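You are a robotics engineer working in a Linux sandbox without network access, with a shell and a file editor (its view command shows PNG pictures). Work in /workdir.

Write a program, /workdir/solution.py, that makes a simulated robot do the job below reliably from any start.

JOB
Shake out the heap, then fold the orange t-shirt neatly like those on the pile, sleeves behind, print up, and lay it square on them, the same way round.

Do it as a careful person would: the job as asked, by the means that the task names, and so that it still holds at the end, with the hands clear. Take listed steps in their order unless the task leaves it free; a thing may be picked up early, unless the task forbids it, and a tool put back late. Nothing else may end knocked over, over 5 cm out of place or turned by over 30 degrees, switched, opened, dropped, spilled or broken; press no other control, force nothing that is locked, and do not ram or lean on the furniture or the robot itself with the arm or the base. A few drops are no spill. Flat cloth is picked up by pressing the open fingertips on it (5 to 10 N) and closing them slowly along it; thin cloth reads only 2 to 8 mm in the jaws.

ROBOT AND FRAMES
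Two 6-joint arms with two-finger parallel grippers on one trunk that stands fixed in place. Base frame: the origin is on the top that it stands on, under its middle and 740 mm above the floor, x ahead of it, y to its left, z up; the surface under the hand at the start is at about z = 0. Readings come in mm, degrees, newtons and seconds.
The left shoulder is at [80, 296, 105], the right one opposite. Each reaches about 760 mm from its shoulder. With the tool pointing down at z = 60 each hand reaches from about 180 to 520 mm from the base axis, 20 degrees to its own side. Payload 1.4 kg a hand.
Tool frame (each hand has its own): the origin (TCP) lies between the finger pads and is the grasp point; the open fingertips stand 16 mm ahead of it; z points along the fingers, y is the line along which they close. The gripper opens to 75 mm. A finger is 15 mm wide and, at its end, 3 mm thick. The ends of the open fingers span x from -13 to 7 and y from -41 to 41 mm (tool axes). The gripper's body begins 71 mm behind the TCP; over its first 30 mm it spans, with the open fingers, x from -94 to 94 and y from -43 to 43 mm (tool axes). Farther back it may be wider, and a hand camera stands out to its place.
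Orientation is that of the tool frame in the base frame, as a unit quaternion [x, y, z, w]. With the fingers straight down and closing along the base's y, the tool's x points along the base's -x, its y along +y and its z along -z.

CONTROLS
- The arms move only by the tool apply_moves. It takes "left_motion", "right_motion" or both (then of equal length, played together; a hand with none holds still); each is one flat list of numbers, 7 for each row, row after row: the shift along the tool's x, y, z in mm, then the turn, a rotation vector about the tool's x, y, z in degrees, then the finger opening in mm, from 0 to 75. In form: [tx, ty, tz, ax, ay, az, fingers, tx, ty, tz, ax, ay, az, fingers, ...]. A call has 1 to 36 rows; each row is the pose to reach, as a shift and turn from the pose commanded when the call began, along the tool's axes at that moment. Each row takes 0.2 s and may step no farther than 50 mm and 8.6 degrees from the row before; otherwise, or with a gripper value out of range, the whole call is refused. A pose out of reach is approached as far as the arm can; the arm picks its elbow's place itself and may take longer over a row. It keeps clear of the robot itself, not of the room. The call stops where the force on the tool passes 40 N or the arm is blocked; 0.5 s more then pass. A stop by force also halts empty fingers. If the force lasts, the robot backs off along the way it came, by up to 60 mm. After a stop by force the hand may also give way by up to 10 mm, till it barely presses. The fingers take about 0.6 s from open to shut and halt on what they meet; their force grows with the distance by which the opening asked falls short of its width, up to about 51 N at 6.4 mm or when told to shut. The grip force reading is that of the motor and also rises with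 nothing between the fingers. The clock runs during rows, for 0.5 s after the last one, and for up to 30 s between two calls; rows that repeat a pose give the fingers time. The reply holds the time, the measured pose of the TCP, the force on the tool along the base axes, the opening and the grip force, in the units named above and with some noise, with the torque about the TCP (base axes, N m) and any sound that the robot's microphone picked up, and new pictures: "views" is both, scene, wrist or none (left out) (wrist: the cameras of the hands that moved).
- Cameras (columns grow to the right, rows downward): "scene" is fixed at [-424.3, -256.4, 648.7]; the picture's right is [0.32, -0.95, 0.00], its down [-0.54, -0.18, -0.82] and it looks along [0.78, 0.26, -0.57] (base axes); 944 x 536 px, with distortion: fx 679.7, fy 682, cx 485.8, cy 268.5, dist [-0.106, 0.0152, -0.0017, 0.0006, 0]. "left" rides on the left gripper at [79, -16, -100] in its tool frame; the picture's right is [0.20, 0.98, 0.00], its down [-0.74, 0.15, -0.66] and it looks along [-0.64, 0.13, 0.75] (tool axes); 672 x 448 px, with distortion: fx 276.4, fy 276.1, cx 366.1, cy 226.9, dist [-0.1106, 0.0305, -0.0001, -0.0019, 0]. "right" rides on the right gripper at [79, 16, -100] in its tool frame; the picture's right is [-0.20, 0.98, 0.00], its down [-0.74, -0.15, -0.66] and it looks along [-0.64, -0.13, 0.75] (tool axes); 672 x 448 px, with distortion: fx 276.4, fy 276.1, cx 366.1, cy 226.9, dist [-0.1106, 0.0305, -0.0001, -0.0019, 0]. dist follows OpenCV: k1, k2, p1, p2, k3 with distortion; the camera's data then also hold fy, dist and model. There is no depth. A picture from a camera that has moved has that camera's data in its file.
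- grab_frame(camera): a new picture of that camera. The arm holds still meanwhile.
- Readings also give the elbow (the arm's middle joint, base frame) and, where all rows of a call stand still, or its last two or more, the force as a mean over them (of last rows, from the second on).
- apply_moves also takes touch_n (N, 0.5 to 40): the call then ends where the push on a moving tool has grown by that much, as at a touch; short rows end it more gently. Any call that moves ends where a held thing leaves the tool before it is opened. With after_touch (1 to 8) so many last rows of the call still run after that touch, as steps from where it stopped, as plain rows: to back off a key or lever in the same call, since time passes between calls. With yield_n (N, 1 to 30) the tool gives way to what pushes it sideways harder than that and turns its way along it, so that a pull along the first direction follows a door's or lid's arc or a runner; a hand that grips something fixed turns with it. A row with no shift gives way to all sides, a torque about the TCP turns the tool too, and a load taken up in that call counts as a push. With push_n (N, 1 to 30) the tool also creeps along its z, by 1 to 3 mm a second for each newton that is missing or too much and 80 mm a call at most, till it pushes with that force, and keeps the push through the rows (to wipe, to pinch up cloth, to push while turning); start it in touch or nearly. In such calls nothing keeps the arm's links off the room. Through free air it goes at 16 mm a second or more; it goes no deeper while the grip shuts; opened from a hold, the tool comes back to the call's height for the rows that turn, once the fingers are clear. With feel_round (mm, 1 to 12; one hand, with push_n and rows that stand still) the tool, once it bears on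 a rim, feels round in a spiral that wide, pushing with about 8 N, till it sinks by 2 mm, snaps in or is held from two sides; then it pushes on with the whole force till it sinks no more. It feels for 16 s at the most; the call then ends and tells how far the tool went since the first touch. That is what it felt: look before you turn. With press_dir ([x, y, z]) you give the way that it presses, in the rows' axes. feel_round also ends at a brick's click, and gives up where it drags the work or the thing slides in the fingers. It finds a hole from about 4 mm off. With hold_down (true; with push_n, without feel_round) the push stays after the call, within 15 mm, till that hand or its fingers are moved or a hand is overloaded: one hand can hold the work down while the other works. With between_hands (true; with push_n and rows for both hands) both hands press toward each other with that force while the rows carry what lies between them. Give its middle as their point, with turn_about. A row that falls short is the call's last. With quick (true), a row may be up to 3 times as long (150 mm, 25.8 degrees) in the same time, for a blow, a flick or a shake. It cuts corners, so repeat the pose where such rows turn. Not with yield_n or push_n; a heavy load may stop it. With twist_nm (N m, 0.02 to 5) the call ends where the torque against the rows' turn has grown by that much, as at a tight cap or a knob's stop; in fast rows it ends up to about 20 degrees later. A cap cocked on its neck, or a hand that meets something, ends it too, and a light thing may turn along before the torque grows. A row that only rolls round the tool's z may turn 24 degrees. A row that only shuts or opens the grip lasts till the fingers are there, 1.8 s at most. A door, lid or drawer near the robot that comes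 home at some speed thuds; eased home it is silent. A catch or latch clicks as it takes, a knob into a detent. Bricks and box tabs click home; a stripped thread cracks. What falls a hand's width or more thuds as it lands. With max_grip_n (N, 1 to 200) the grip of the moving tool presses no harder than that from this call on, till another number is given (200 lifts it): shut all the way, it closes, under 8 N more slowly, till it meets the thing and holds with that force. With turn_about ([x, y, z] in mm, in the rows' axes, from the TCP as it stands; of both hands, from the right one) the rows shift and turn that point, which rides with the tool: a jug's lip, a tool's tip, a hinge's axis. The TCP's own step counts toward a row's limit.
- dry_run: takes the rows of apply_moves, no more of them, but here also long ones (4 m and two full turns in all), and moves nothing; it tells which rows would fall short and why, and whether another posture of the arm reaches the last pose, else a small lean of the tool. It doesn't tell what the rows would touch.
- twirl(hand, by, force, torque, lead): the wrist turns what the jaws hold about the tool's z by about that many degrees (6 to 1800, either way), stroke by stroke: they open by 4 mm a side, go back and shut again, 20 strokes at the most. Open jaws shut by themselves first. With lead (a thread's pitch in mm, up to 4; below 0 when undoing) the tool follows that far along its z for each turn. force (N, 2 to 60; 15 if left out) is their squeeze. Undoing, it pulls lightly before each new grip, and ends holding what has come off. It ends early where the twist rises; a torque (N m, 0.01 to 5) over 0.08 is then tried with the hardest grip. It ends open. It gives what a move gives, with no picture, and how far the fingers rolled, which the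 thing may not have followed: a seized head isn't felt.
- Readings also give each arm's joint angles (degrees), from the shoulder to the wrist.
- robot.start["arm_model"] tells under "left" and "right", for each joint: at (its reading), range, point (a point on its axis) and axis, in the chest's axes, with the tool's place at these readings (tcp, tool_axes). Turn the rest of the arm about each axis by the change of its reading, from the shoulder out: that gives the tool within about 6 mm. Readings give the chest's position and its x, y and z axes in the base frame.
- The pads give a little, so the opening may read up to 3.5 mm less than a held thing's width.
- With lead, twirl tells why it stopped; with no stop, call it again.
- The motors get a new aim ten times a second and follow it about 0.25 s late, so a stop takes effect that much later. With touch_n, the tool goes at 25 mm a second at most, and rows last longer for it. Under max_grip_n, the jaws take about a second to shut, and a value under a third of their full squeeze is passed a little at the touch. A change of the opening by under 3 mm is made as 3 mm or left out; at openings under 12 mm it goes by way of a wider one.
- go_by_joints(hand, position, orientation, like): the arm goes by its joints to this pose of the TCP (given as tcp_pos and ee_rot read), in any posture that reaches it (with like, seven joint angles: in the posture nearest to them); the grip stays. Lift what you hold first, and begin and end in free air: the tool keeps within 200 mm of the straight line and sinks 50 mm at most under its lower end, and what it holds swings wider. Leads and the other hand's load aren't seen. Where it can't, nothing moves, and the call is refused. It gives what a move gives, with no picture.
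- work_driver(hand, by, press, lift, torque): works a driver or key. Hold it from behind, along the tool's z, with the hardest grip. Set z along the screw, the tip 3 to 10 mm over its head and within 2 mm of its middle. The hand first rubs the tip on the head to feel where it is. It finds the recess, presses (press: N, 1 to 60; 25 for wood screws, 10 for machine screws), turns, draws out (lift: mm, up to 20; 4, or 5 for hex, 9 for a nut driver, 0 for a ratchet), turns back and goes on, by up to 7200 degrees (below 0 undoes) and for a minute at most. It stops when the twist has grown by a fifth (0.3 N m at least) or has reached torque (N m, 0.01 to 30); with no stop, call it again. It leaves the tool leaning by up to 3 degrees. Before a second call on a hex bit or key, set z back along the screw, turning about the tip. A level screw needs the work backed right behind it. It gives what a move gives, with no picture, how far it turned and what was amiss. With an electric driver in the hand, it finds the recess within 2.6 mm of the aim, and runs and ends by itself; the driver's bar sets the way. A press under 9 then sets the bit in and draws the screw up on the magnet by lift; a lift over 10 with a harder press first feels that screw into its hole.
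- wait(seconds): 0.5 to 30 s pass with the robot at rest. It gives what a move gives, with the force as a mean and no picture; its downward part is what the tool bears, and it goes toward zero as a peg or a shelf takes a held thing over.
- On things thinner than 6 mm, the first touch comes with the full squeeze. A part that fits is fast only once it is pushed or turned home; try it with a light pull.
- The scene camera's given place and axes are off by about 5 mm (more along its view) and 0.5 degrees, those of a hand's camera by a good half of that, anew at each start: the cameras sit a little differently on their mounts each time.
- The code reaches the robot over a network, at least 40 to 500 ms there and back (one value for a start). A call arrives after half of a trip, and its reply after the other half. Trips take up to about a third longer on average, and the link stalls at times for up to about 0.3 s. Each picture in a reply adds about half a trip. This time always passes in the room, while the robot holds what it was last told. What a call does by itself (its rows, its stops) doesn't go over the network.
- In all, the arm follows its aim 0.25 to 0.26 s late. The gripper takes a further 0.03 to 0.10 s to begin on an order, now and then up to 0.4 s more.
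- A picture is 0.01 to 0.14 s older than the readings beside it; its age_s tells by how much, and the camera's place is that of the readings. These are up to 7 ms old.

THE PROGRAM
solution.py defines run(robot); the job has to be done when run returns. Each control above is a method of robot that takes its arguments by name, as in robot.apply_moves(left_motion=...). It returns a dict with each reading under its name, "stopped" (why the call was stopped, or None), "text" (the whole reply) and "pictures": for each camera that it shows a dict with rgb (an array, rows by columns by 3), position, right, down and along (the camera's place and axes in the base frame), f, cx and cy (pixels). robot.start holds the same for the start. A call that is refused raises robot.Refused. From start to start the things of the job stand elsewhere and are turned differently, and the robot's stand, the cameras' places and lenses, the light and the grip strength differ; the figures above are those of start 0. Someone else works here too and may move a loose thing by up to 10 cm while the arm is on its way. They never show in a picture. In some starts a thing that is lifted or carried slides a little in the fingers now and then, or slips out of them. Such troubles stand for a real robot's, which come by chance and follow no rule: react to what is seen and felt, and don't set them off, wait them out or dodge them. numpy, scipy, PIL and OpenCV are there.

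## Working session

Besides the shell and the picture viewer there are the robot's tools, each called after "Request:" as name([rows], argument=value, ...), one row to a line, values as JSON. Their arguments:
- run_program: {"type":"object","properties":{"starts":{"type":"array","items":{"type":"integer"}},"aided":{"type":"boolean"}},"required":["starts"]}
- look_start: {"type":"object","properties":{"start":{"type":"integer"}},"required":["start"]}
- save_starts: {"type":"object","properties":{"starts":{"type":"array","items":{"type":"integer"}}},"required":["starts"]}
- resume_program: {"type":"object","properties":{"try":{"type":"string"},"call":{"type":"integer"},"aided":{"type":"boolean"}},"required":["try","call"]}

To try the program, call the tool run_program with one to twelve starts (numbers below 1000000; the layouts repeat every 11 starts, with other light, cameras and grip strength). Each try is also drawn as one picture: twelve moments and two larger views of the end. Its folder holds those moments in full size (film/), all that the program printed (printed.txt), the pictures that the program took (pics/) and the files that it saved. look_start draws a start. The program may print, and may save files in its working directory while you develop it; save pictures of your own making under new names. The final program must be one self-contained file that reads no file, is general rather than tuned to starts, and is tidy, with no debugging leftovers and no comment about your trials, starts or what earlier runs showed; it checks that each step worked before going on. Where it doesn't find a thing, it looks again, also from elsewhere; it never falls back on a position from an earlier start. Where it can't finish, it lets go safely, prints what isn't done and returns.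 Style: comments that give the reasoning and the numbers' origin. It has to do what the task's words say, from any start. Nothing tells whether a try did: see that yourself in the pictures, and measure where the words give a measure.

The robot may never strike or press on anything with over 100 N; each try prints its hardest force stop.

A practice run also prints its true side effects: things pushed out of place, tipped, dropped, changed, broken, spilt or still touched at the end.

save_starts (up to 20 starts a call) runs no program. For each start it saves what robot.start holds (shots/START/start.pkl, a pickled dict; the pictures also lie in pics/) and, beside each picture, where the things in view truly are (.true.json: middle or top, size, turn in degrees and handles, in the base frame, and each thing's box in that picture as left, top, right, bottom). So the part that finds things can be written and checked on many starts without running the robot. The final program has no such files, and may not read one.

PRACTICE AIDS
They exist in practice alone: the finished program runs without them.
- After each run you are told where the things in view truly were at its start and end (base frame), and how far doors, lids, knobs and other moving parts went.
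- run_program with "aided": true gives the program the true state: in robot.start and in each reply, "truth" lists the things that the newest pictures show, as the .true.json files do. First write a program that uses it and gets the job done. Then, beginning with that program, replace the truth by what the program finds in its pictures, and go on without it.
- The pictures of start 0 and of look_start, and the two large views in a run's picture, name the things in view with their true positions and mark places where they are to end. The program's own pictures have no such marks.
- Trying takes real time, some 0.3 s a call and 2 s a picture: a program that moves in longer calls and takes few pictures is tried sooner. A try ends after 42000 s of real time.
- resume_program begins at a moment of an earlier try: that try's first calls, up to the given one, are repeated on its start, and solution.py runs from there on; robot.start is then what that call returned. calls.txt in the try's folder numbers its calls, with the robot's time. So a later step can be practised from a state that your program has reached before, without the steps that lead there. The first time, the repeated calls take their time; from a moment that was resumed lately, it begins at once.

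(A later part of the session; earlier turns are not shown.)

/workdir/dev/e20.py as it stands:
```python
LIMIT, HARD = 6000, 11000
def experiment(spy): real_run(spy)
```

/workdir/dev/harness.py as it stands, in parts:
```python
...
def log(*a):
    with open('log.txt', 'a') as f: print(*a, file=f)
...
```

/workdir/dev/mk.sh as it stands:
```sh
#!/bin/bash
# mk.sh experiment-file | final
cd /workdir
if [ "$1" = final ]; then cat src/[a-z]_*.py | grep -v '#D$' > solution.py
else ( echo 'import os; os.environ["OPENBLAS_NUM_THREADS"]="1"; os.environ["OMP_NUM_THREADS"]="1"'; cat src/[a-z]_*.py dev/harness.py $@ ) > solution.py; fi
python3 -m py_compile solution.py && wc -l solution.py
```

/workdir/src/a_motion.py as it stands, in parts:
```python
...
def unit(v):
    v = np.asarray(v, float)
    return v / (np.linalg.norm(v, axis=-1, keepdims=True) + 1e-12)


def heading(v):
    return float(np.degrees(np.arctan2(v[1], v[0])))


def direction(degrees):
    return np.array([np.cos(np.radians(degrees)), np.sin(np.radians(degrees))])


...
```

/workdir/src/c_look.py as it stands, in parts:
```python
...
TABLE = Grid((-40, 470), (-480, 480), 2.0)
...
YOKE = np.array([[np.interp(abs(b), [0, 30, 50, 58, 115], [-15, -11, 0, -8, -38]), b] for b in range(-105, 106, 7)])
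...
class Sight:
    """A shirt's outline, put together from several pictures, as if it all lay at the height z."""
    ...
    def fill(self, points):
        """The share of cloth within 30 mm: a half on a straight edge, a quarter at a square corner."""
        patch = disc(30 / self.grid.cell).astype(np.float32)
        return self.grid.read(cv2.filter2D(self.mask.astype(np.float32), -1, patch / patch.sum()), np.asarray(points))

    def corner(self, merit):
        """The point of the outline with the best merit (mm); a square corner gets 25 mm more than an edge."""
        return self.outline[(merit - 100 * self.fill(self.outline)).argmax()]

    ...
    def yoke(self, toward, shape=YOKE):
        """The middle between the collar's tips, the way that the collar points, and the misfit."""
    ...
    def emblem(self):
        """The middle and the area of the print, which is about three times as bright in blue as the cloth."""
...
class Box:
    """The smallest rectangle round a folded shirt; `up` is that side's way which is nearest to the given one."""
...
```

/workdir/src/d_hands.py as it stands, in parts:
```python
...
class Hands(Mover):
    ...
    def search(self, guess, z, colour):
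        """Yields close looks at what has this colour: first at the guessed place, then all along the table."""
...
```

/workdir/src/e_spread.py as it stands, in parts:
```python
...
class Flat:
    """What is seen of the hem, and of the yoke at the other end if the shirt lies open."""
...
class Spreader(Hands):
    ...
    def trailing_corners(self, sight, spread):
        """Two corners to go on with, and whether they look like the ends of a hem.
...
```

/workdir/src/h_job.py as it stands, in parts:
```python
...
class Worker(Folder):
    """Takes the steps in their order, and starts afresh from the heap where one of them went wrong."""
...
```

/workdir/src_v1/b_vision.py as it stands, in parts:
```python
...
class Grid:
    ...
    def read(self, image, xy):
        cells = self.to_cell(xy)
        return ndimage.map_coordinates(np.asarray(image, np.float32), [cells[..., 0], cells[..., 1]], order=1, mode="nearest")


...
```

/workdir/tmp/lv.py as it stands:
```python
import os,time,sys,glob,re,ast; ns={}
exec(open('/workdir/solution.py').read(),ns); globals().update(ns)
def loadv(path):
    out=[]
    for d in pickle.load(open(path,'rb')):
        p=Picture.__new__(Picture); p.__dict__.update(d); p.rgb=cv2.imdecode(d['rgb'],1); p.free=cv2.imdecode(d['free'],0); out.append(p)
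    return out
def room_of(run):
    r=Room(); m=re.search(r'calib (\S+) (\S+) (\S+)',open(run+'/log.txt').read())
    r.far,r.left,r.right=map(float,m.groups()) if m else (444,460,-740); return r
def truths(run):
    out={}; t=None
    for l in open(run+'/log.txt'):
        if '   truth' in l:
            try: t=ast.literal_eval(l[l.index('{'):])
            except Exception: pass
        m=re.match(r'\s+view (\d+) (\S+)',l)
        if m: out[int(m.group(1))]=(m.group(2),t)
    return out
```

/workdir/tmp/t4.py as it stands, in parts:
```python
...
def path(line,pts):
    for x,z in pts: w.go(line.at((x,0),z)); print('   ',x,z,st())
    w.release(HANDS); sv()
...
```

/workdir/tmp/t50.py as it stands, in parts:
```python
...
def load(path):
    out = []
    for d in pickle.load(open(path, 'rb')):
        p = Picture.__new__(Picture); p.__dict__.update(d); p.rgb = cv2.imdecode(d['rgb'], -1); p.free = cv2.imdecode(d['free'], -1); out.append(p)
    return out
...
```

```bash
cd /workdir; dev/mk.sh dev/e20.py; cat > tmp/t72.py <<'EOF'
import sys; sys.path.insert(0,'tmp')
from lv import *
ns['log']=lambda *a: None
w=Worker.__new__(Worker)
out=[]
for run in sorted(glob.glob('runs/028_*')+glob.glob('runs/029_*')+glob.glob('runs/031_*')):
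    T=truths(run); room=room_of(run)
    for v,(tag,t) in T.items():
        if v-1 in T and T[v-1][0]=='spread' and t and 'own_corners' in t and os.path.exists('%s/v%02d.pkl'%(run,v)):
            try: s=Sight(loadv('%s/v%02d.pkl'%(run,v)),room)
            except Exception as e: continue
            s.pictures=None
            out.append((run[5:],v,tag,t,s))
pickle.dump([(a,b,c,d,e.__dict__ | {'grid':None}) for a,b,c,d,e in out],open('tmp/after_spread.pkl','wb'))
print(len(out))
EOF
python tmp/t72.py; cat > tmp/t73.py <<'EOF'
import sys; sys.path.insert(0,'tmp')
from lv import *
ns['log']=lambda *a: None
w=Worker.__new__(Worker)
def lab(t,g):
    P=np.array(t['own_corners']+[t['neck']])[:,:2]; d=np.linalg.norm(P-g,axis=1)-[0,0,0,0,20]; k=d.argmin()
    return ['h0','h1','s1','s0','n '][k] if d[k]<45 else '? '
for run,v,tag,t,d in pickle.load(open('tmp/after_spread.pkl','rb')):
    s=Sight.__new__(Sight); s.__dict__.update(d); s.grid=TABLE
    x,y=s.outline.T
    ends=[s.corner(side*y-1000*(x>x.min()+110)) for side in (1,-1)]
    start=max(x.max()-130,max(ends[0][0],ends[1][0])+35)
    if x.max()<start+25: print(run,v,tag,'none',lab(t,ends[0]),lab(t,ends[1])); continue
    corners=[s.corner(s.outline@unit([1.2,side])-1000*(x<start)) for side in (1,-1)]
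    c,hl=w.trailing_corners(s,True)
    tip=max(corners,key=lambda c:c[0]); e=sorted(ends,key=lambda e:np.linalg.norm(e-tip))
    kind='hem' if hl else 'two' if any(c[1] is k for k in ends)==False and np.allclose(c[0],corners[0]) and np.allclose(c[1],corners[1]) else 'tip'
    print('%-12s %2d %-7s A%3.0f %s | tip %s fill %.2f near %s %3.0f far %s %3.0f | span %3.0f deep %3.0f | corners %s %s gap %3.0f'%(run,v,tag,s.area/1000,kind,lab(t,tip),s.fill([tip])[0],lab(t,e[0]),np.linalg.norm(e[0]-tip),lab(t,e[1]),np.linalg.norm(e[1]-tip),np.linalg.norm(e[0]-e[1]),tip[0]-(e[0][0]+e[1][0])/2,lab(t,corners[0]),lab(t,corners[1]),np.linalg.norm(corners[0]-corners[1])))
EOF
python tmp/t73.py > tmp/t73.txt; grep " tip | " tmp/t73.txt | sort -k7,8 ; grep -v " tip | " tmp/t73.txt | sort -k5,6
```

```text
1875 solution.py
109
029_start22   5 spread  A 52 tip | tip s0 fill 0.32 near ?  152 far s1 365 | span 416 deep 128 | corners s0 n  gap 203
029_start23   9 spread  A 51 tip | tip s1 fill 0.32 near h1 209 far ?  333 | span 448 deep 147 | corners n  s1 gap 200
029_start25   4 spread  A 46 tip | tip h1 fill 0.31 near h0 200 far n  339 | span 436 deep 149 | corners h1 h1 gap   0
029_start25   5 spread  A 56 tip | tip h0 fill 0.38 near h1 146 far n  349 | span 434 deep 108 | corners h0 s0 gap 275
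029_start25   6 spread  A 49 tip | tip h1 fill 0.31 near h0 126 far n  381 | span 451 deep 105 | corners h1 s1 gap 230
029_start25   7 spread  A 37 tip | tip s1 fill 0.29 near n  163 far h1 273 | span 397 deep  90 | corners ?  s1 gap 226
029_start27  10 spread  A 60 tip | tip s1 fill 0.31 near ?  185 far s0 373 | span 432 deep 163 | corners s1 n  gap 212
029_start28   7 spread  A 44 tip | tip s1 fill 0.31 near h1 214 far ?  289 | span 454 deep 108 | corners s0 s1 gap 218
029_start28   8 spread  A 52 tip | tip h1 fill 0.30 near s1 211 far ?  350 | span 363 deep 205 | corners h0 h1 gap 253
029_start28  11 spread  A 42 tip | tip s1 fill 0.34 near h1 169 far s0 333 | span 452 deep 105 | corners n  s1 gap 208
029_start28  12 spread  A 41 tip | tip h1 fill 0.30 near s1 148 far s0 381 | span 382 deep 150 | corners ?  h1 gap  72
029_start29   5 spread  A 56 tip | tip s1 fill 0.32 near h1 176 far s0 339 | span 398 deep 151 | corners n  s1 gap 210
029_start30   4 spread  A 36 tip | tip s0 fill 0.35 near n  177 far ?  340 | span 454 deep 116 | corners h1 s0 gap 308
029_start30   7 spread  A 37 tip | tip h0 fill 0.28 near ?   74 far n  343 | span 306 deep  68 | corners h0 n  gap 369
029_start31   4 spread  A 60 tip | tip s0 fill 0.32 near h0 186 far s1 419 | span 454 deep 178 | corners s0 n  gap 300
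029_start31  18 spread  A 42 tip | tip h1 fill 0.34 near h0 176 far s1 309 | span 426 deep 110 | corners h1 ?  gap 212
029_start32   7 spread  A 55 tip | tip s1 fill 0.31 near h1 205 far s0 380 | span 456 deep 172 | corners s1 n  gap 200
029_start4    5 spread  A 50 tip | tip s0 fill 0.30 near h0 216 far ?  328 | span 459 deep 148 | corners n  s0 gap 204
029_start4   11 spread  A 54 tip | tip s0 fill 0.32 near h0 191 far s1 387 | span 474 deep 152 | corners s0 n  gap 200
031_start33   9 spread  A 34 tip | tip h1 fill 0.33 near h0 178 far n  260 | span 418 deep  65 | corners h1 n  gap 220
031_start33  10 spread  A 40 tip | tip h0 fill 0.28 near h1 209 far n  265 | span 426 deep 102 | corners h0 n  gap 211
031_start33  11 spread  A 37 tip | tip s1 fill 0.34 near h0 136 far ?  252 | span 359 deep  74 | corners s1 n  gap 190
031_start34  10 spread  A 42 tip | tip s0 fill 0.30 near h0 188 far ?  331 | span 432 deep 137 | corners n  s0 gap 206
031_start34  14 spread  A 52 tip | tip s0 fill 0.30 near h0 201 far ?  381 | span 432 deep 180 | corners n  s0 gap 292
031_start34  15 spread  A 49 tip | tip s0 fill 0.27 near h0 203 far ?  377 | span 423 deep 188 | corners n  s0 gap 292
031_start35  16 spread  A 43 tip | tip s1 fill 0.30 near h1 180 far s0 309 | span 412 deep 125 | corners s1 n  gap 201
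031_start36   4 spread  A 42 tip | tip h0 fill 0.32 near h1 141 far n  334 | span 427 deep  87 | corners h0 s0 gap 253
031_start36   5 spread  A 47 tip | tip h1 fill 0.31 near h0 170 far n  330 | span 431 deep 123 | corners h1 s1 gap 271
031_start36   6 spread  A 42 tip | tip s1 fill 0.31 near n  177 far h1 265 | span 414 deep  75 | corners h0 s1 gap  62
031_start36   7 spread  A 79 tip | tip n  fill 0.38 near s1 184 far h1 380 | span 354 deep 189 | corners h0 n  gap 336
031_start36   8 take    A 53 tip | tip h0 fill 0.30 near h1 186 far n  347 | span 420 deep 152 | corners h0 s0 gap 281
031_start36  10 spread  A 37 tip | tip h0 fill 0.32 near h1 172 far ?  326 | span 444 deep 105 | corners h0 s0 gap 256
031_start36  11 spread  A 63 tip | tip h1 fill 0.32 near h0 171 far n  377 | span 407 deep 169 | corners h1 s1 gap 266
031_start36  13 spread  A 47 tip | tip s0 fill 0.31 near h0 233 far n  270 | span 399 deep 150 | corners s0 n  gap 196
031_start37   5 spread  A 55 tip | tip s0 fill 0.33 near h0 162 far s1 365 | span 439 deep 136 | corners n  s0 gap 205
031_start38   8 take    A 48 tip | tip s0 fill 0.34 near s0  39 far s1 425 | span 405 deep  49 | corners s0 ?  gap 324
031_start38  12 spread  A 39 tip | tip h0 fill 0.34 near s0 229 far s1 247 | span 452 deep  74 | corners h0 ?  gap 180
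031_start38  13 spread  A 31 tip | tip s0 fill 0.27 near h0 196 far s1 314 | span 298 deep 191 | corners s0 s0 gap   0
031_start38  14 spread  A 36 tip | tip h0 fill 0.29 near ?  259 far s0 263 | span 478 deep 104 | corners h0 h0 gap   2
031_start39   4 spread  A 57 tip | tip s0 fill 0.31 near h0 231 far s1 387 | span 469 deep 185 | corners s0 n  gap 208
031_start39  12 spread  A 58 tip | tip s0 fill 0.29 near h0 193 far s1 374 | span 468 deep 147 | corners s0 n  gap 286
031_start40   5 hem     A 57 tip | tip h1 fill 0.32 near s1 177 far ?  352 | span 438 deep 140 | corners h0 h1 gap 273
031_start40  18 spread  A 63 tip | tip ?  fill 0.30 near h1 152 far n  344 | span 378 deep 143 | corners ?  ?  gap 254
031_start41   6 spread  A 46 tip | tip s0 fill 0.29 near h0 211 far s1 381 | span 482 deep 162 | corners s0 n  gap 207
031_start42   4 spread  A 38 tip | tip n  fill 0.35 near n   94 far h0 393 | span 440 deep  70 | corners ?  n  gap 313
031_start42   5 spread  A 42 tip | tip h1 fill 0.31 near h0 194 far ?  340 | span 472 deep 121 | corners h1 ?  gap 153
031_start42   6 spread  A 42 tip | tip h1 fill 0.26 near h0 186 far s1 342 | span 469 deep 120 | corners h1 ?  gap 126
031_start42   7 spread  A 41 tip | tip h1 fill 0.26 near h0 170 far s1 337 | span 453 deep 119 | corners h1 ?  gap 111
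031_start42   8 spread  A 57 tip | tip h0 fill 0.31 near h1 147 far n  366 | span 376 deep 156 | corners h0 s0 gap 230
031_start42   9 spread  A 34 tip | tip s0 fill 0.32 near h0 216 far n  236 | span 418 deep  85 | corners s0 ?  gap 130
031_start43   4 spread  A 40 tip | tip s1 fill 0.34 near n  205 far h1 301 | span 432 deep 123 | corners h1 s1 gap 276
031_start43   7 spread  A 45 tip | tip s0 fill 0.31 near ?  197 far n  283 | span 418 deep 113 | corners s0 n  gap 246
031_start43  14 spread  A 48 tip | tip s0 fill 0.39 near h0 194 far s1 319 | span 456 deep 115 | corners s0 s1 gap 280
031_start44   6 spread  A 50 tip | tip s0 fill 0.34 near h0 212 far ?  370 | span 462 deep 167 | corners s0 n  gap 202
031_start44  13 spread  A 39 tip | tip h1 fill 0.29 near h0 176 far ?  333 | span 458 deep 107 | corners h1 ?  gap 220
031_start43   5 hem     A 36 hem | tip n  fill 0.31 near s1 107 far ?  317 | span 380 deep  83 | corners h1 n  gap 265
029_start30   5 hem     A 37 hem | tip n  fill 0.27 near s0  96 far ?  338 | span 396 deep  74 | corners h1 n  gap 262
029_start30   8 hem     A 37 hem | tip h1 fill 0.34 near ?  157 far n  305 | span 436 deep  69 | corners h1 n  gap 263
029_start25  13 hem     A 40 hem | tip s0 fill 0.35 near h0 183 far s1 309 | span 454 deep  89 | corners s0 s1 gap 280
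031_start40  16 hem     A 40 hem | tip h1 fill 0.33 near ?  143 far ?  358 | span 452 deep  92 | corners s1 h1 gap 307
029_start24   5 hem     A 45 hem | tip h1 fill 0.41 near s1 126 far s0 401 | span 460 deep 106 | corners ?  h1 gap 260
029_start28   5 hem     A 45 hem | tip h1 fill 0.33 near s1 132 far s0 416 | span 462 deep 112 | corners ?  h1 gap 278
029_start22  13 hem     A 47 hem | tip h0 fill 0.32 near h1 112 far n  338 | span 412 deep  71 | corners h0 s0 gap 282
031_start36  12 spread  A 49 two | tip h0 fill 0.30 near h1 201 far n  309 | span 404 deep 150 | corners h0 ?  gap 223
031_start35   5 hem     A 50 hem | tip s0 fill 0.35 near h0 139 far s1 395 | span 478 deep 106 | corners n  s0 gap 284
029_start32   6 spread  A 52 two | tip h1 fill 0.30 near s1 198 far n  315 | span 228 deep 191 | corners h1 s0 gap 306
029_start26  17 hem     A 53 hem | tip s0 fill 0.31 near h0 137 far s1 375 | span 456 deep 102 | corners s0 n  gap 281
031_start42  13 hem     A 53 hem | tip s1 fill 0.32 near h1 158 far s0 413 | span 443 deep 155 | corners n  s1 gap 281
031_start42  10 take    A 53 two | tip h0 fill 0.29 near s0 217 far ?  324 | span 327 deep 198 | corners h0 ?  gap 180
029_start27  11 hem     A 54 hem | tip h0 fill 0.29 near s0 179 far s1 345 | span 438 deep 131 | corners h1 h0 gap 253
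031_start37  16 hem     A 55 hem | tip h1 fill 0.40 near s1 153 far s0 340 | span 438 deep 113 | corners h0 h1 gap 274
029_start29   6 hem     A 62 hem | tip h1 fill 0.29 near s1 235 far s0 363 | span 442 deep 188 | corners h0 h1 gap 242
031_start36  14 take    A 62 two | tip h0 fill 0.30 near s0 201 far ?  344 | span 339 deep 202 | corners h0 h1 gap 217
031_start41   7 hem     A 65 hem | tip h0 fill 0.27 near s0 212 far s1 388 | span 448 deep 184 | corners h0 h1 gap 260
029_start22   6 hem     A 66 hem | tip h0 fill 0.31 near s0 202 far s1 408 | span 456 deep 185 | corners h0 h1 gap 277
029_start24   7 hem     A 66 hem | tip h1 fill 0.31 near s1 214 far s0 384 | span 442 deep 189 | corners h0 h1 gap 259
031_start37   6 hem     A 66 hem | tip h0 fill 0.27 near s0 209 far s1 383 | span 446 deep 182 | corners h1 h0 gap 276
029_start32   5 spread  A 66 two | tip s1 fill 0.31 near h1 206 far s0 379 | span 406 deep 192 | corners s1 n  gap 212
029_start26   5 hem     A 67 hem | tip h0 fill 0.32 near s0 206 far s1 387 | span 408 deep 194 | corners h1 h0 gap 283
029_start4   12 hem     A 67 hem | tip h0 fill 0.32 near s0 174 far s1 402 | span 434 deep 168 | corners h0 h1 gap 283
031_start41  18 spread  A 67 two | tip s1 fill 0.31 near h1 266 far s0 412 | span 462 deep 234 | corners n  s1 gap 201
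031_start35   9 hem     A 68 hem | tip h0 fill 0.32 near s0 206 far s1 385 | span 434 deep 188 | corners h1 h0 gap 275
031_start39   5 hem     A 68 hem | tip h0 fill 0.26 near s0 193 far s1 412 | span 468 deep 169 | corners h0 h1 gap 274
029_start31   5 hem     A 69 hem | tip h0 fill 0.32 near s0 215 far s1 395 | span 454 deep 186 | corners h0 h1 gap 268
031_start44   7 hem     A 69 hem | tip h0 fill 0.27 near s0 181 far ?  406 | span 427 deep 180 | corners h0 h1 gap 270
029_start32   8 hem     A 71 hem | tip h0 fill 0.30 near ?  211 far s1 399 | span 386 deep 206 | corners h1 h0 gap 268
031_start39  13 hem     A 71 hem | tip h0 fill 0.29 near s0 216 far s1 401 | span 464 deep 184 | corners h0 h1 gap 274
029_start4    6 hem     A 72 hem | tip h0 fill 0.30 near s0 217 far s1 368 | span 352 deep 213 | corners h1 h0 gap 274
031_start43   8 hem     A 74 hem | tip h0 fill 0.25 near s0 199 far s1 412 | span 388 deep 213 | corners h0 ?  gap 273
029_start23  10 hem     A 76 hem | tip h0 fill 0.31 near ?  262 far s1 397 | span 427 deep 224 | corners h0 h1 gap 270
031_start34  11 hem     A 76 hem | tip h0 fill 0.33 near s0 211 far ?  415 | span 399 deep 218 | corners h1 h0 gap 267
029_start25   8 hem     A 77 hem | tip n  fill 0.35 near s1 194 far h1 362 | span 347 deep 201 | corners h0 n  gap 290
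029_start27   5 hem     A 77 hem | tip h1 fill 0.30 near s1 241 far s0 391 | span 460 deep 205 | corners h1 h0 gap 274
031_start44  14 hem     A 78 two | tip h0 fill 0.33 near h1 210 far n  370 | span 408 deep 192 | corners h0 s0 gap 224
031_start35   8 spread  A 80 two | tip s1 fill 0.21 near h1 258 far h0 388 | span 304 deep 242 | corners s1 s0 gap 349
029_start30  11 side128 A 81 hem | tip h1 fill 0.30 near ?  284 far s0 397 | span 334 deep 278 | corners h0 h1 gap 271
029_start23  14 spread  A 81 two | tip s0 fill 0.35 near n  275 far h1 364 | span 403 deep 231 | corners s0 h0 gap 283
029_start29   9 spread  A 84 two | tip ?  fill 0.39 near n  183 far h0 400 | span 385 deep 206 | corners ?  h1 gap 316
031_start43  12 take    A 87 two | tip s1 fill 0.40 near n  223 far h0 396 | span 371 deep 229 | corners h1 s1 gap 284
031_start38  15 side95  A 89 two | tip ?  fill 0.44 near s0 180 far h0 387 | span 364 deep 200 | corners ?  h1 gap 314
031_start39  16 spread  A 91 two | tip s1 fill 0.38 near n  241 far h0 401 | span 380 deep 235 | corners h1 s1 gap 323
031_start39  17 side96  A 91 two | tip h0 fill 0.33 near h1 238 far n  410 | span 389 deep 196 | corners h0 ?  gap 330
029_start29  10 side128 A 92 two | tip h0 fill 0.30 near h1 230 far n  428 | span 390 deep 212 | corners ?  h0 gap 318
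029_start23  15 side91  A 95 two | tip s1 fill 0.38 near n  225 far ?  395 | span 371 deep 249 | corners s1 h1 gap 306
029_start28 9 take none ?  h1
031_start38 5 take none ?  h1
031_start33 6 take none h0 s1
031_start38 10 take none s0 s1
031_start33 12 take none s1 ? 
```

```bash
cd /workdir; cat > tmp/t74.py <<'EOF'
import sys; sys.path.insert(0,'tmp')
from lv import *
ns['log']=lambda *a: None
import multiprocessing as mp
def job(run):
    out=[]; T=truths(run); room=room_of(run); txt=open(run+'/log.txt').read()
    for v,(tag,t) in T.items():
        m=re.search(r'view %d %s call \S* area (\d+)'%(v,tag),txt)
        if not(t and 'own_corners' in t and m and int(m.group(1))>66000) or tag in('fold1','half') : continue
        s=Sight(loadv('%s/v%02d.pkl'%(run,v)),room); f=Flat(s)
        hem,down,W,mis=s.hem(widths=(190,305)); neck=np.array(t['neck'][:2]); em,ar=s.emblem()
        def yk(u): return min((s.yoke(u,YOKE[side*YOKE[:,1]<=70]) for side in (1,-1)),key=lambda f:f[2])
        def d(fit): return np.linalg.norm(fit[0]-15*fit[1]-neck)
        y=yk(-down) if down is not None else (np.zeros(2),np.ones(2),99)
        b=Box(s,direction(0)); ys=sorted([yk(direction(heading(b.up)+k*90)) for k in range(4)],key=lambda f:f[2])
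        out.append('%-12s %2d %-8s prev %-7s A%3.0f open%.2f | now %d hem %.1f W%3.0f | wide %.1f W%3.0f yoke %.1f err %3.0f | box yoke %.1f err %3.0f 2nd %.1f | print %4.0f'%(run[5:],v,tag,T.get(v-1,('',))[0],s.area/1000,t['lies_open'],f.open,f.hem_misfit,f.width,mis,W,y[2],d(y),ys[0][2],d(ys[0]),ys[1][2],ar))
    return out
with mp.Pool(4) as p:
    for o in p.map(job,sorted(glob.glob('runs/028_*')+glob.glob('runs/029_*')+glob.glob('runs/031_*'))):
        for l in o: print(l)
EOF
nproc; time python tmp/t74.py > tmp/t74.txt; grep "now 0" tmp/t74.txt; grep -c "now 1" tmp/t74.txt;  grep "now 1" tmp/t74.txt | awk '{print $1,$2,$3,$5,$(NF-15),$(NF-14),$(NF-13),$(NF-12),$(NF-11),$(NF-7),$(NF-6),$(NF-5)}' | head -50
```

```text
2
029_start22   6 hem      prev spread  A 66 open0.58 | now 0 hem 3.5 W271 | wide 3.5 W271 yoke 3.6 err 142 | box yoke 3.6 err 142 2nd 3.9 | print    0
029_start22   9 strip    prev side91  A 77 open0.63 | now 0 hem 5.6 W228 | wide 3.1 W211 yoke 2.8 err  11 | box yoke 2.8 err  11 2nd 3.1 | print    0
029_start22  10 take     prev strip   A 77 open0.63 | now 0 hem 5.6 W228 | wide 2.9 W211 yoke 3.0 err  10 | box yoke 3.0 err   9 2nd 3.0 | print    0
029_start23  10 hem      prev spread  A 76 open0.63 | now 0 hem 2.4 W278 | wide 2.4 W278 yoke 4.5 err 137 | box yoke 4.5 err 137 2nd 4.6 | print    0
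029_start23  13 spread   prev side128 A 84 open0.70 | now 0 hem 5.8 W241 | wide 3.7 W225 yoke 4.1 err   9 | box yoke 3.9 err 129 2nd 4.1 | print 3832
029_start23  14 spread   prev spread  A 81 open0.66 | now 0 hem 4.8 W269 | wide 3.0 W191 yoke 3.6 err   1 | box yoke 3.1 err 377 2nd 3.6 | print    0
029_start23  16 strip    prev side91  A 82 open0.66 | now 0 hem 5.2 W276 | wide 4.0 W183 yoke 1.2 err   1 | box yoke 1.1 err   1 2nd 4.1 | print    0
029_start24  10 strip    prev side91  A 71 open0.58 | now 0 hem 7.1 W252 | wide 3.6 W184 yoke 3.1 err  18 | box yoke 3.1 err  17 2nd 3.7 | print    0
029_start24  11 take     prev strip   A 71 open0.58 | now 0 hem 7.0 W248 | wide 3.6 W182 yoke 2.7 err  19 | box yoke 2.7 err  19 2nd 3.7 | print    0
029_start25   8 hem      prev spread  A 77 open0.63 | now 0 hem 3.2 W241 | wide 3.2 W241 yoke 2.1 err  93 | box yoke 2.1 err  93 2nd 3.6 | print 3048
029_start25  10 take     prev side128 A 75 open0.61 | now 0 hem 5.3 W289 | wide 4.8 W180 yoke 6.0 err 335 | box yoke 3.4 err  39 2nd 4.0 | print    0
029_start26   5 hem      prev spread  A 67 open0.54 | now 0 hem 2.6 W286 | wide 2.6 W286 yoke 4.1 err 104 | box yoke 4.1 err 105 2nd 4.6 | print    0
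029_start26   7 strip    prev side93  A 77 open0.63 | now 0 hem 5.1 W261 | wide 2.6 W194 yoke 3.3 err   9 | box yoke 3.3 err   9 2nd 4.5 | print    0
029_start26  15 take     prev half    A 68 open0.56 | now 0 hem 7.8 W250 | wide 2.6 W196 yoke 3.8 err   3 | box yoke 3.8 err   3 2nd 4.2 | print    0
029_start26  18 side93   prev hem     A 82 open0.66 | now 0 hem 2.5 W286 | wide 2.5 W286 yoke 3.6 err  13 | box yoke 3.6 err  13 2nd 4.1 | print 3012
029_start27   5 hem      prev spread  A 77 open0.64 | now 0 hem 2.6 W289 | wide 2.6 W289 yoke 2.9 err  11 | box yoke 2.9 err  11 2nd 3.9 | print 2880
029_start27   7 strip    prev side90  A 77 open0.63 | now 0 hem 4.1 W260 | wide 4.1 W260 yoke 6.9 err 375 | box yoke 3.7 err  25 2nd 4.3 | print    0
029_start27   8 take     prev strip   A 77 open0.63 | now 0 hem 4.1 W260 | wide 4.1 W260 yoke 7.0 err 328 | box yoke 3.8 err  24 2nd 4.3 | print    0
029_start27  13 strip    prev side90  A 77 open0.62 | now 0 hem 4.6 W240 | wide 2.2 W198 yoke 3.4 err  24 | box yoke 3.4 err  24 2nd 4.1 | print    0
029_start29   7 hem      prev hem     A 82 open0.66 | now 0 hem 3.9 W231 | wide 3.9 W231 yoke 4.5 err 244 | box yoke 2.2 err   4 2nd 3.5 | print    0
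029_start29   8 spread   prev hem     A 79 open0.65 | now 0 hem 3.7 W237 | wide 3.7 W237 yoke 4.2 err 347 | box yoke 4.3 err 347 2nd 4.3 | print    0
029_start29   9 spread   prev spread  A 84 open0.67 | now 0 hem 5.6 W230 | wide 2.1 W212 yoke 4.0 err 102 | box yoke 3.8 err 105 2nd 3.9 | print 2508
029_start31   5 hem      prev spread  A 69 open0.60 | now 0 hem 2.0 W276 | wide 2.0 W276 yoke 3.3 err 164 | box yoke 3.3 err 164 2nd 4.3 | print    0
029_start31   8 strip    prev side91  A 83 open0.67 | now 0 hem 6.2 W264 | wide 2.0 W216 yoke 2.7 err  21 | box yoke 2.7 err  21 2nd 4.3 | print    0
029_start32   8 hem      prev spread  A 71 open0.67 | now 0 hem 2.4 W279 | wide 2.4 W279 yoke 3.3 err  60 | box yoke 3.3 err  60 2nd 4.3 | print    0
029_start32  10 strip    prev side92  A 80 open0.68 | now 0 hem 4.8 W269 | wide 2.2 W206 yoke 3.0 err   9 | box yoke 3.0 err   8 2nd 4.2 | print    0
029_start4    6 hem      prev spread  A 72 open0.60 | now 0 hem 2.4 W282 | wide 2.4 W282 yoke 3.8 err  62 | box yoke 3.8 err  62 2nd 4.7 | print    0
029_start4    8 strip    prev side96  A 84 open0.70 | now 0 hem 5.3 W264 | wide 2.8 W215 yoke 2.9 err  15 | box yoke 2.9 err  15 2nd 4.4 | print    0
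029_start4    9 take     prev strip   A 84 open0.70 | now 0 hem 5.3 W259 | wide 2.8 W215 yoke 2.6 err  13 | box yoke 2.6 err  13 2nd 4.3 | print    0
029_start4   12 hem      prev spread  A 67 open0.58 | now 0 hem 2.0 W285 | wide 2.0 W285 yoke 4.2 err 165 | box yoke 4.2 err 163 2nd 4.7 | print    0
031_start34  11 hem      prev spread  A 76 open0.63 | now 0 hem 4.4 W270 | wide 4.4 W270 yoke 3.3 err  77 | box yoke 3.1 err 190 2nd 3.3 | print    0
031_start34  12 hem      prev hem     A 78 open0.65 | now 0 hem 3.9 W290 | wide 3.9 W290 yoke 3.4 err 119 | box yoke 3.4 err 119 2nd 3.6 | print 3768
031_start34  13 spread   prev hem     A 75 open0.62 | now 0 hem 6.1 W286 | wide 5.3 W203 yoke 5.6 err 249 | box yoke 1.5 err   4 2nd 4.7 | print 3700
031_start35   6 hem      prev hem     A 87 open0.72 | now 0 hem 2.6 W285 | wide 2.6 W285 yoke 5.0 err  11 | box yoke 4.3 err 183 2nd 4.6 | print    0
031_start35   7 spread   prev hem     A 78 open0.64 | now 0 hem 2.9 W294 | wide 2.9 W294 yoke 4.3 err 105 | box yoke 4.2 err  23 2nd 4.6 | print 3220
031_start35   8 spread   prev spread  A 80 open0.65 | now 0 hem 5.1 W273 | wide 5.1 W273 yoke 4.9 err 185 | box yoke 3.5 err  32 2nd 4.7 | print    0
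031_start35   9 hem      prev spread  A 68 open0.57 | now 0 hem 3.7 W278 | wide 3.7 W278 yoke 4.0 err 120 | box yoke 4.1 err 129 2nd 4.4 | print    0
031_start35  10 hem      prev hem     A 84 open0.70 | now 0 hem 3.3 W277 | wide 3.3 W277 yoke 3.2 err   8 | box yoke 3.2 err   8 2nd 3.9 | print 3980
031_start35  12 strip    prev side97  A 85 open0.69 | now 0 hem 5.7 W263 | wide 5.3 W202 yoke 1.5 err   6 | box yoke 1.5 err   6 2nd 3.6 | print    0
031_start35  13 take     prev strip   A 85 open0.69 | now 0 hem 5.8 W261 | wide 4.7 W202 yoke 1.2 err   5 | box yoke 1.3 err   5 2nd 3.7 | print    0
031_start36   7 spread   prev spread  A 79 open0.67 | now 0 hem 5.3 W242 | wide 2.4 W210 yoke 2.5 err  81 | box yoke 2.5 err  81 2nd 3.3 | print 3560
031_start37   6 hem      prev spread  A 66 open0.54 | now 0 hem 2.3 W275 | wide 2.3 W275 yoke 3.9 err 132 | box yoke 4.0 err 132 2nd 4.4 | print    0
031_start37   8 strip    prev side95  A 90 open0.73 | now 0 hem 5.5 W271 | wide 1.9 W227 yoke 2.3 err   7 | box yoke 2.4 err   7 2nd 4.6 | print    0
031_start37  18 spread   prev side128 A 93 open0.76 | now 0 hem 5.7 W247 | wide 5.3 W219 yoke 4.6 err 359 | box yoke 1.8 err   2 2nd 3.0 | print 4072
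031_start39   5 hem      prev spread  A 68 open0.59 | now 0 hem 2.1 W280 | wide 2.1 W280 yoke 3.8 err 168 | box yoke 3.7 err 168 2nd 4.7 | print    0
031_start39   9 strip    prev side96  A 84 open0.69 | now 0 hem 5.9 W244 | wide 2.3 W216 yoke 1.6 err   6 | box yoke 1.6 err   6 2nd 4.2 | print    0
031_start39  10 take     prev strip   A 84 open0.69 | now 0 hem 5.8 W253 | wide 2.6 W219 yoke 1.6 err   5 | box yoke 1.6 err   5 2nd 4.4 | print    0
031_start39  13 hem      prev spread  A 71 open0.60 | now 0 hem 2.5 W286 | wide 2.5 W286 yoke 4.6 err 192 | box yoke 4.5 err 139 2nd 4.6 | print  148
031_start39  15 spread   prev side128 A 95 open0.75 | now 0 hem 5.7 W265 | wide 5.7 W265 yoke 4.6 err 350 | box yoke 2.4 err   6 2nd 3.5 | print 4040
031_start39  16 spread   prev spread  A 91 open0.72 | now 0 hem 6.4 W235 | wide 2.5 W235 yoke 4.5 err  17 | box yoke 3.0 err 133 2nd 3.7 | print    0
031_start40   8 strip    prev side95  A 88 open0.71 | now 0 hem 5.6 W252 | wide 2.2 W224 yoke 1.3 err   6 | box yoke 1.3 err   6 2nd 4.1 | print    0
031_start40  17 spread   prev hem     A 68 open0.56 | now 0 hem 5.6 W236 | wide 4.1 W201 yoke 3.5 err  20 | box yoke 3.6 err  20 2nd 4.0 | print 3776
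031_start41   8 hem      prev hem     A 87 open0.70 | now 0 hem 3.7 W294 | wide 3.7 W294 yoke 3.9 err   8 | box yoke 3.9 err   8 2nd 4.6 | print    0
031_start41  11 strip    prev side97  A 85 open0.68 | now 0 hem 6.6 W231 | wide 2.3 W226 yoke 1.7 err  13 | box yoke 1.7 err  13 2nd 3.5 | print    0
031_start41  18 spread   prev spread  A 67 open0.57 | now 0 hem 4.7 W293 | wide 4.7 W293 yoke 4.0 err 319 | box yoke 1.7 err   1 2nd 3.8 | print 1412
031_start42  15 strip    prev side95  A 83 open0.68 | now 0 hem 5.6 W269 | wide 2.0 W205 yoke 1.9 err  10 | box yoke 1.9 err  10 2nd 4.3 | print    0
031_start43   8 hem      prev spread  A 74 open0.61 | now 0 hem 5.0 W267 | wide 5.0 W267 yoke 4.6 err 162 | box yoke 3.5 err  88 2nd 3.9 | print    0
031_start43   9 hem      prev hem     A 75 open0.61 | now 0 hem 4.0 W279 | wide 4.0 W279 yoke 2.5 err  13 | box yoke 2.5 err  13 2nd 3.7 | print    0
031_start43  11 spread   prev side128 A 88 open0.71 | now 0 hem 4.7 W251 | wide 4.5 W215 yoke 4.4 err 359 | box yoke 1.5 err   3 2nd 3.7 | print 2940
031_start43  12 take     prev spread  A 87 open0.69 | now 0 hem 7.0 W283 | wide 3.6 W219 yoke 3.2 err   6 | box yoke 3.2 err   6 2nd 3.4 | print    0
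031_start44   7 hem      prev spread  A 69 open0.59 | now 0 hem 2.4 W278 | wide 2.4 W278 yoke 3.7 err  64 | box yoke 3.7 err  63 2nd 4.8 | print    0
031_start44  10 strip    prev side95  A 85 open0.69 | now 0 hem 5.0 W239 | wide 2.7 W224 yoke 1.6 err  10 | box yoke 1.6 err  10 2nd 4.2 | print    0
031_start44  11 take     prev strip   A 85 open0.69 | now 0 hem 4.8 W239 | wide 2.3 W224 yoke 1.8 err   6 | box yoke 1.8 err   6 2nd 4.3 | print    0
031_start44  14 hem      prev spread  A 78 open0.63 | now 0 hem 4.2 W253 | wide 3.1 W225 yoke 5.4 err  13 | box yoke 2.7 err  97 2nd 3.6 | print    0
031_start44  15 hem      prev hem     A 79 open0.64 | now 0 hem 1.7 W280 | wide 1.7 W280 yoke 5.0 err  12 | box yoke 3.5 err  10 2nd 4.4 | print    0
031_start44  17 strip    prev side95  A 80 open0.66 | now 0 hem 5.2 W261 | wide 5.2 W261 yoke 4.8 err 338 | box yoke 2.4 err  13 2nd 3.5 | print    0
83
029_start22 7 side128 hem W291 yoke 2.4 err 7 2.4 err 7
029_start22 8 side91 side128 W251 yoke 2.1 err 3 2.1 err 3
029_start23 11 side128 hem W283 yoke 1.9 err 2 1.9 err 2
029_start23 12 side128 side128 W269 yoke 1.4 err 2 1.4 err 2
029_start23 15 side91 spread W237 yoke 1.7 err 2 1.7 err 2
029_start24 8 side128 hem W277 yoke 3.4 err 19 3.4 err 19
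029_start24 9 side91 side128 W251 yoke 1.7 err 6 1.7 err 6
029_start25 9 side128 hem W242 yoke 3.4 err 38 3.4 err 38
029_start26 6 side93 hem W294 yoke 2.6 err 5 2.6 err 5
029_start26 19 strip side93 W282 yoke 3.0 err 7 3.0 err 7
029_start27 6 side90 hem W284 yoke 1.5 err 3 1.5 err 3
029_start27 12 side90 hem W282 yoke 2.2 err 3 2.2 err 3
029_start29 10 side128 spread W242 yoke 1.7 err 1 1.7 err 1
029_start29 11 side128 side128 W248 yoke 1.5 err 1 1.5 err 1
029_start29 12 side128 side128 W244 yoke 1.4 err 2 1.4 err 2
029_start29 13 side128 side128 W244 yoke 1.4 err 3 1.4 err 3
029_start29 14 side128 side128 W244 yoke 1.5 err 2 1.5 err 2
029_start29 15 side128 side128 W244 yoke 1.4 err 3 1.4 err 3
029_start29 16 side128 side128 W247 yoke 1.5 err 1 1.5 err 1
029_start29 17 side128 side128 W245 yoke 1.5 err 1 1.5 err 1
029_start29 18 side128 side128 W248 yoke 1.5 err 2 1.5 err 2
029_start29 19 side128 side128 W246 yoke 1.5 err 1 1.5 err 1
029_start29 20 side128 side128 W245 yoke 1.4 err 1 1.4 err 1
029_start29 21 side128 side128 W246 yoke 1.4 err 1 1.4 err 1
029_start29 22 side128 side128 W245 yoke 1.4 err 1 1.4 err 1
029_start29 23 side128 side128 W245 yoke 1.4 err 1 1.4 err 1
029_start29 24 side128 side128 W246 yoke 1.6 err 2 1.6 err 2
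029_start29 25 side128 side128 W245 yoke 1.4 err 1 1.4 err 1
029_start29 26 side128 side128 W244 yoke 1.4 err 1 1.4 err 1
029_start29 27 side128 side128 W244 yoke 1.5 err 1 1.5 err 2
029_start29 28 side128 side128 W244 yoke 1.5 err 1 1.5 err 2
029_start29 29 side128 side128 W244 yoke 1.5 err 2 1.5 err 1
029_start29 30 side128 side128 W245 yoke 1.4 err 1 1.4 err 1
029_start29 31 side128 side128 W244 yoke 1.4 err 2 1.4 err 1
029_start29 32 side128 side128 W244 yoke 1.4 err 1 1.4 err 1
029_start29 33 side128 side128 W244 yoke 1.5 err 1 1.5 err 1
029_start29 34 side128 side128 W244 yoke 1.6 err 2 1.6 err 2
029_start29 35 side128 side128 W246 yoke 1.5 err 1 1.5 err 1
029_start29 36 side128 side128 W244 yoke 1.5 err 2 1.5 err 2
029_start29 37 side128 side128 W244 yoke 1.5 err 2 1.5 err 2
029_start29 38 side128 side128 W244 yoke 1.5 err 2 1.5 err 2
029_start29 39 side128 side128 W244 yoke 1.6 err 2 1.6 err 2
029_start29 40 side128 side128 W244 yoke 1.5 err 2 1.5 err 2
029_start29 41 side128 side128 W244 yoke 1.6 err 2 1.6 err 2
029_start29 42 side128 side128 W244 yoke 1.5 err 2 1.5 err 2
029_start29 43 side128 side128 W244 yoke 1.5 err 2 1.5 err 2
029_start29 44 side128 side128 W244 yoke 1.5 err 2 1.5 err 2
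029_start29 45 side128 side128 W244 yoke 1.6 err 2 1.6 err 2
029_start29 46 side128 side128 W244 yoke 1.4 err 1 1.4 err 2
029_start29 47 side128 side128 W244 yoke 1.4 err 1 1.4 err 2
real	1m11.082s
user	1m51.853s
sys	0m15.078s
```

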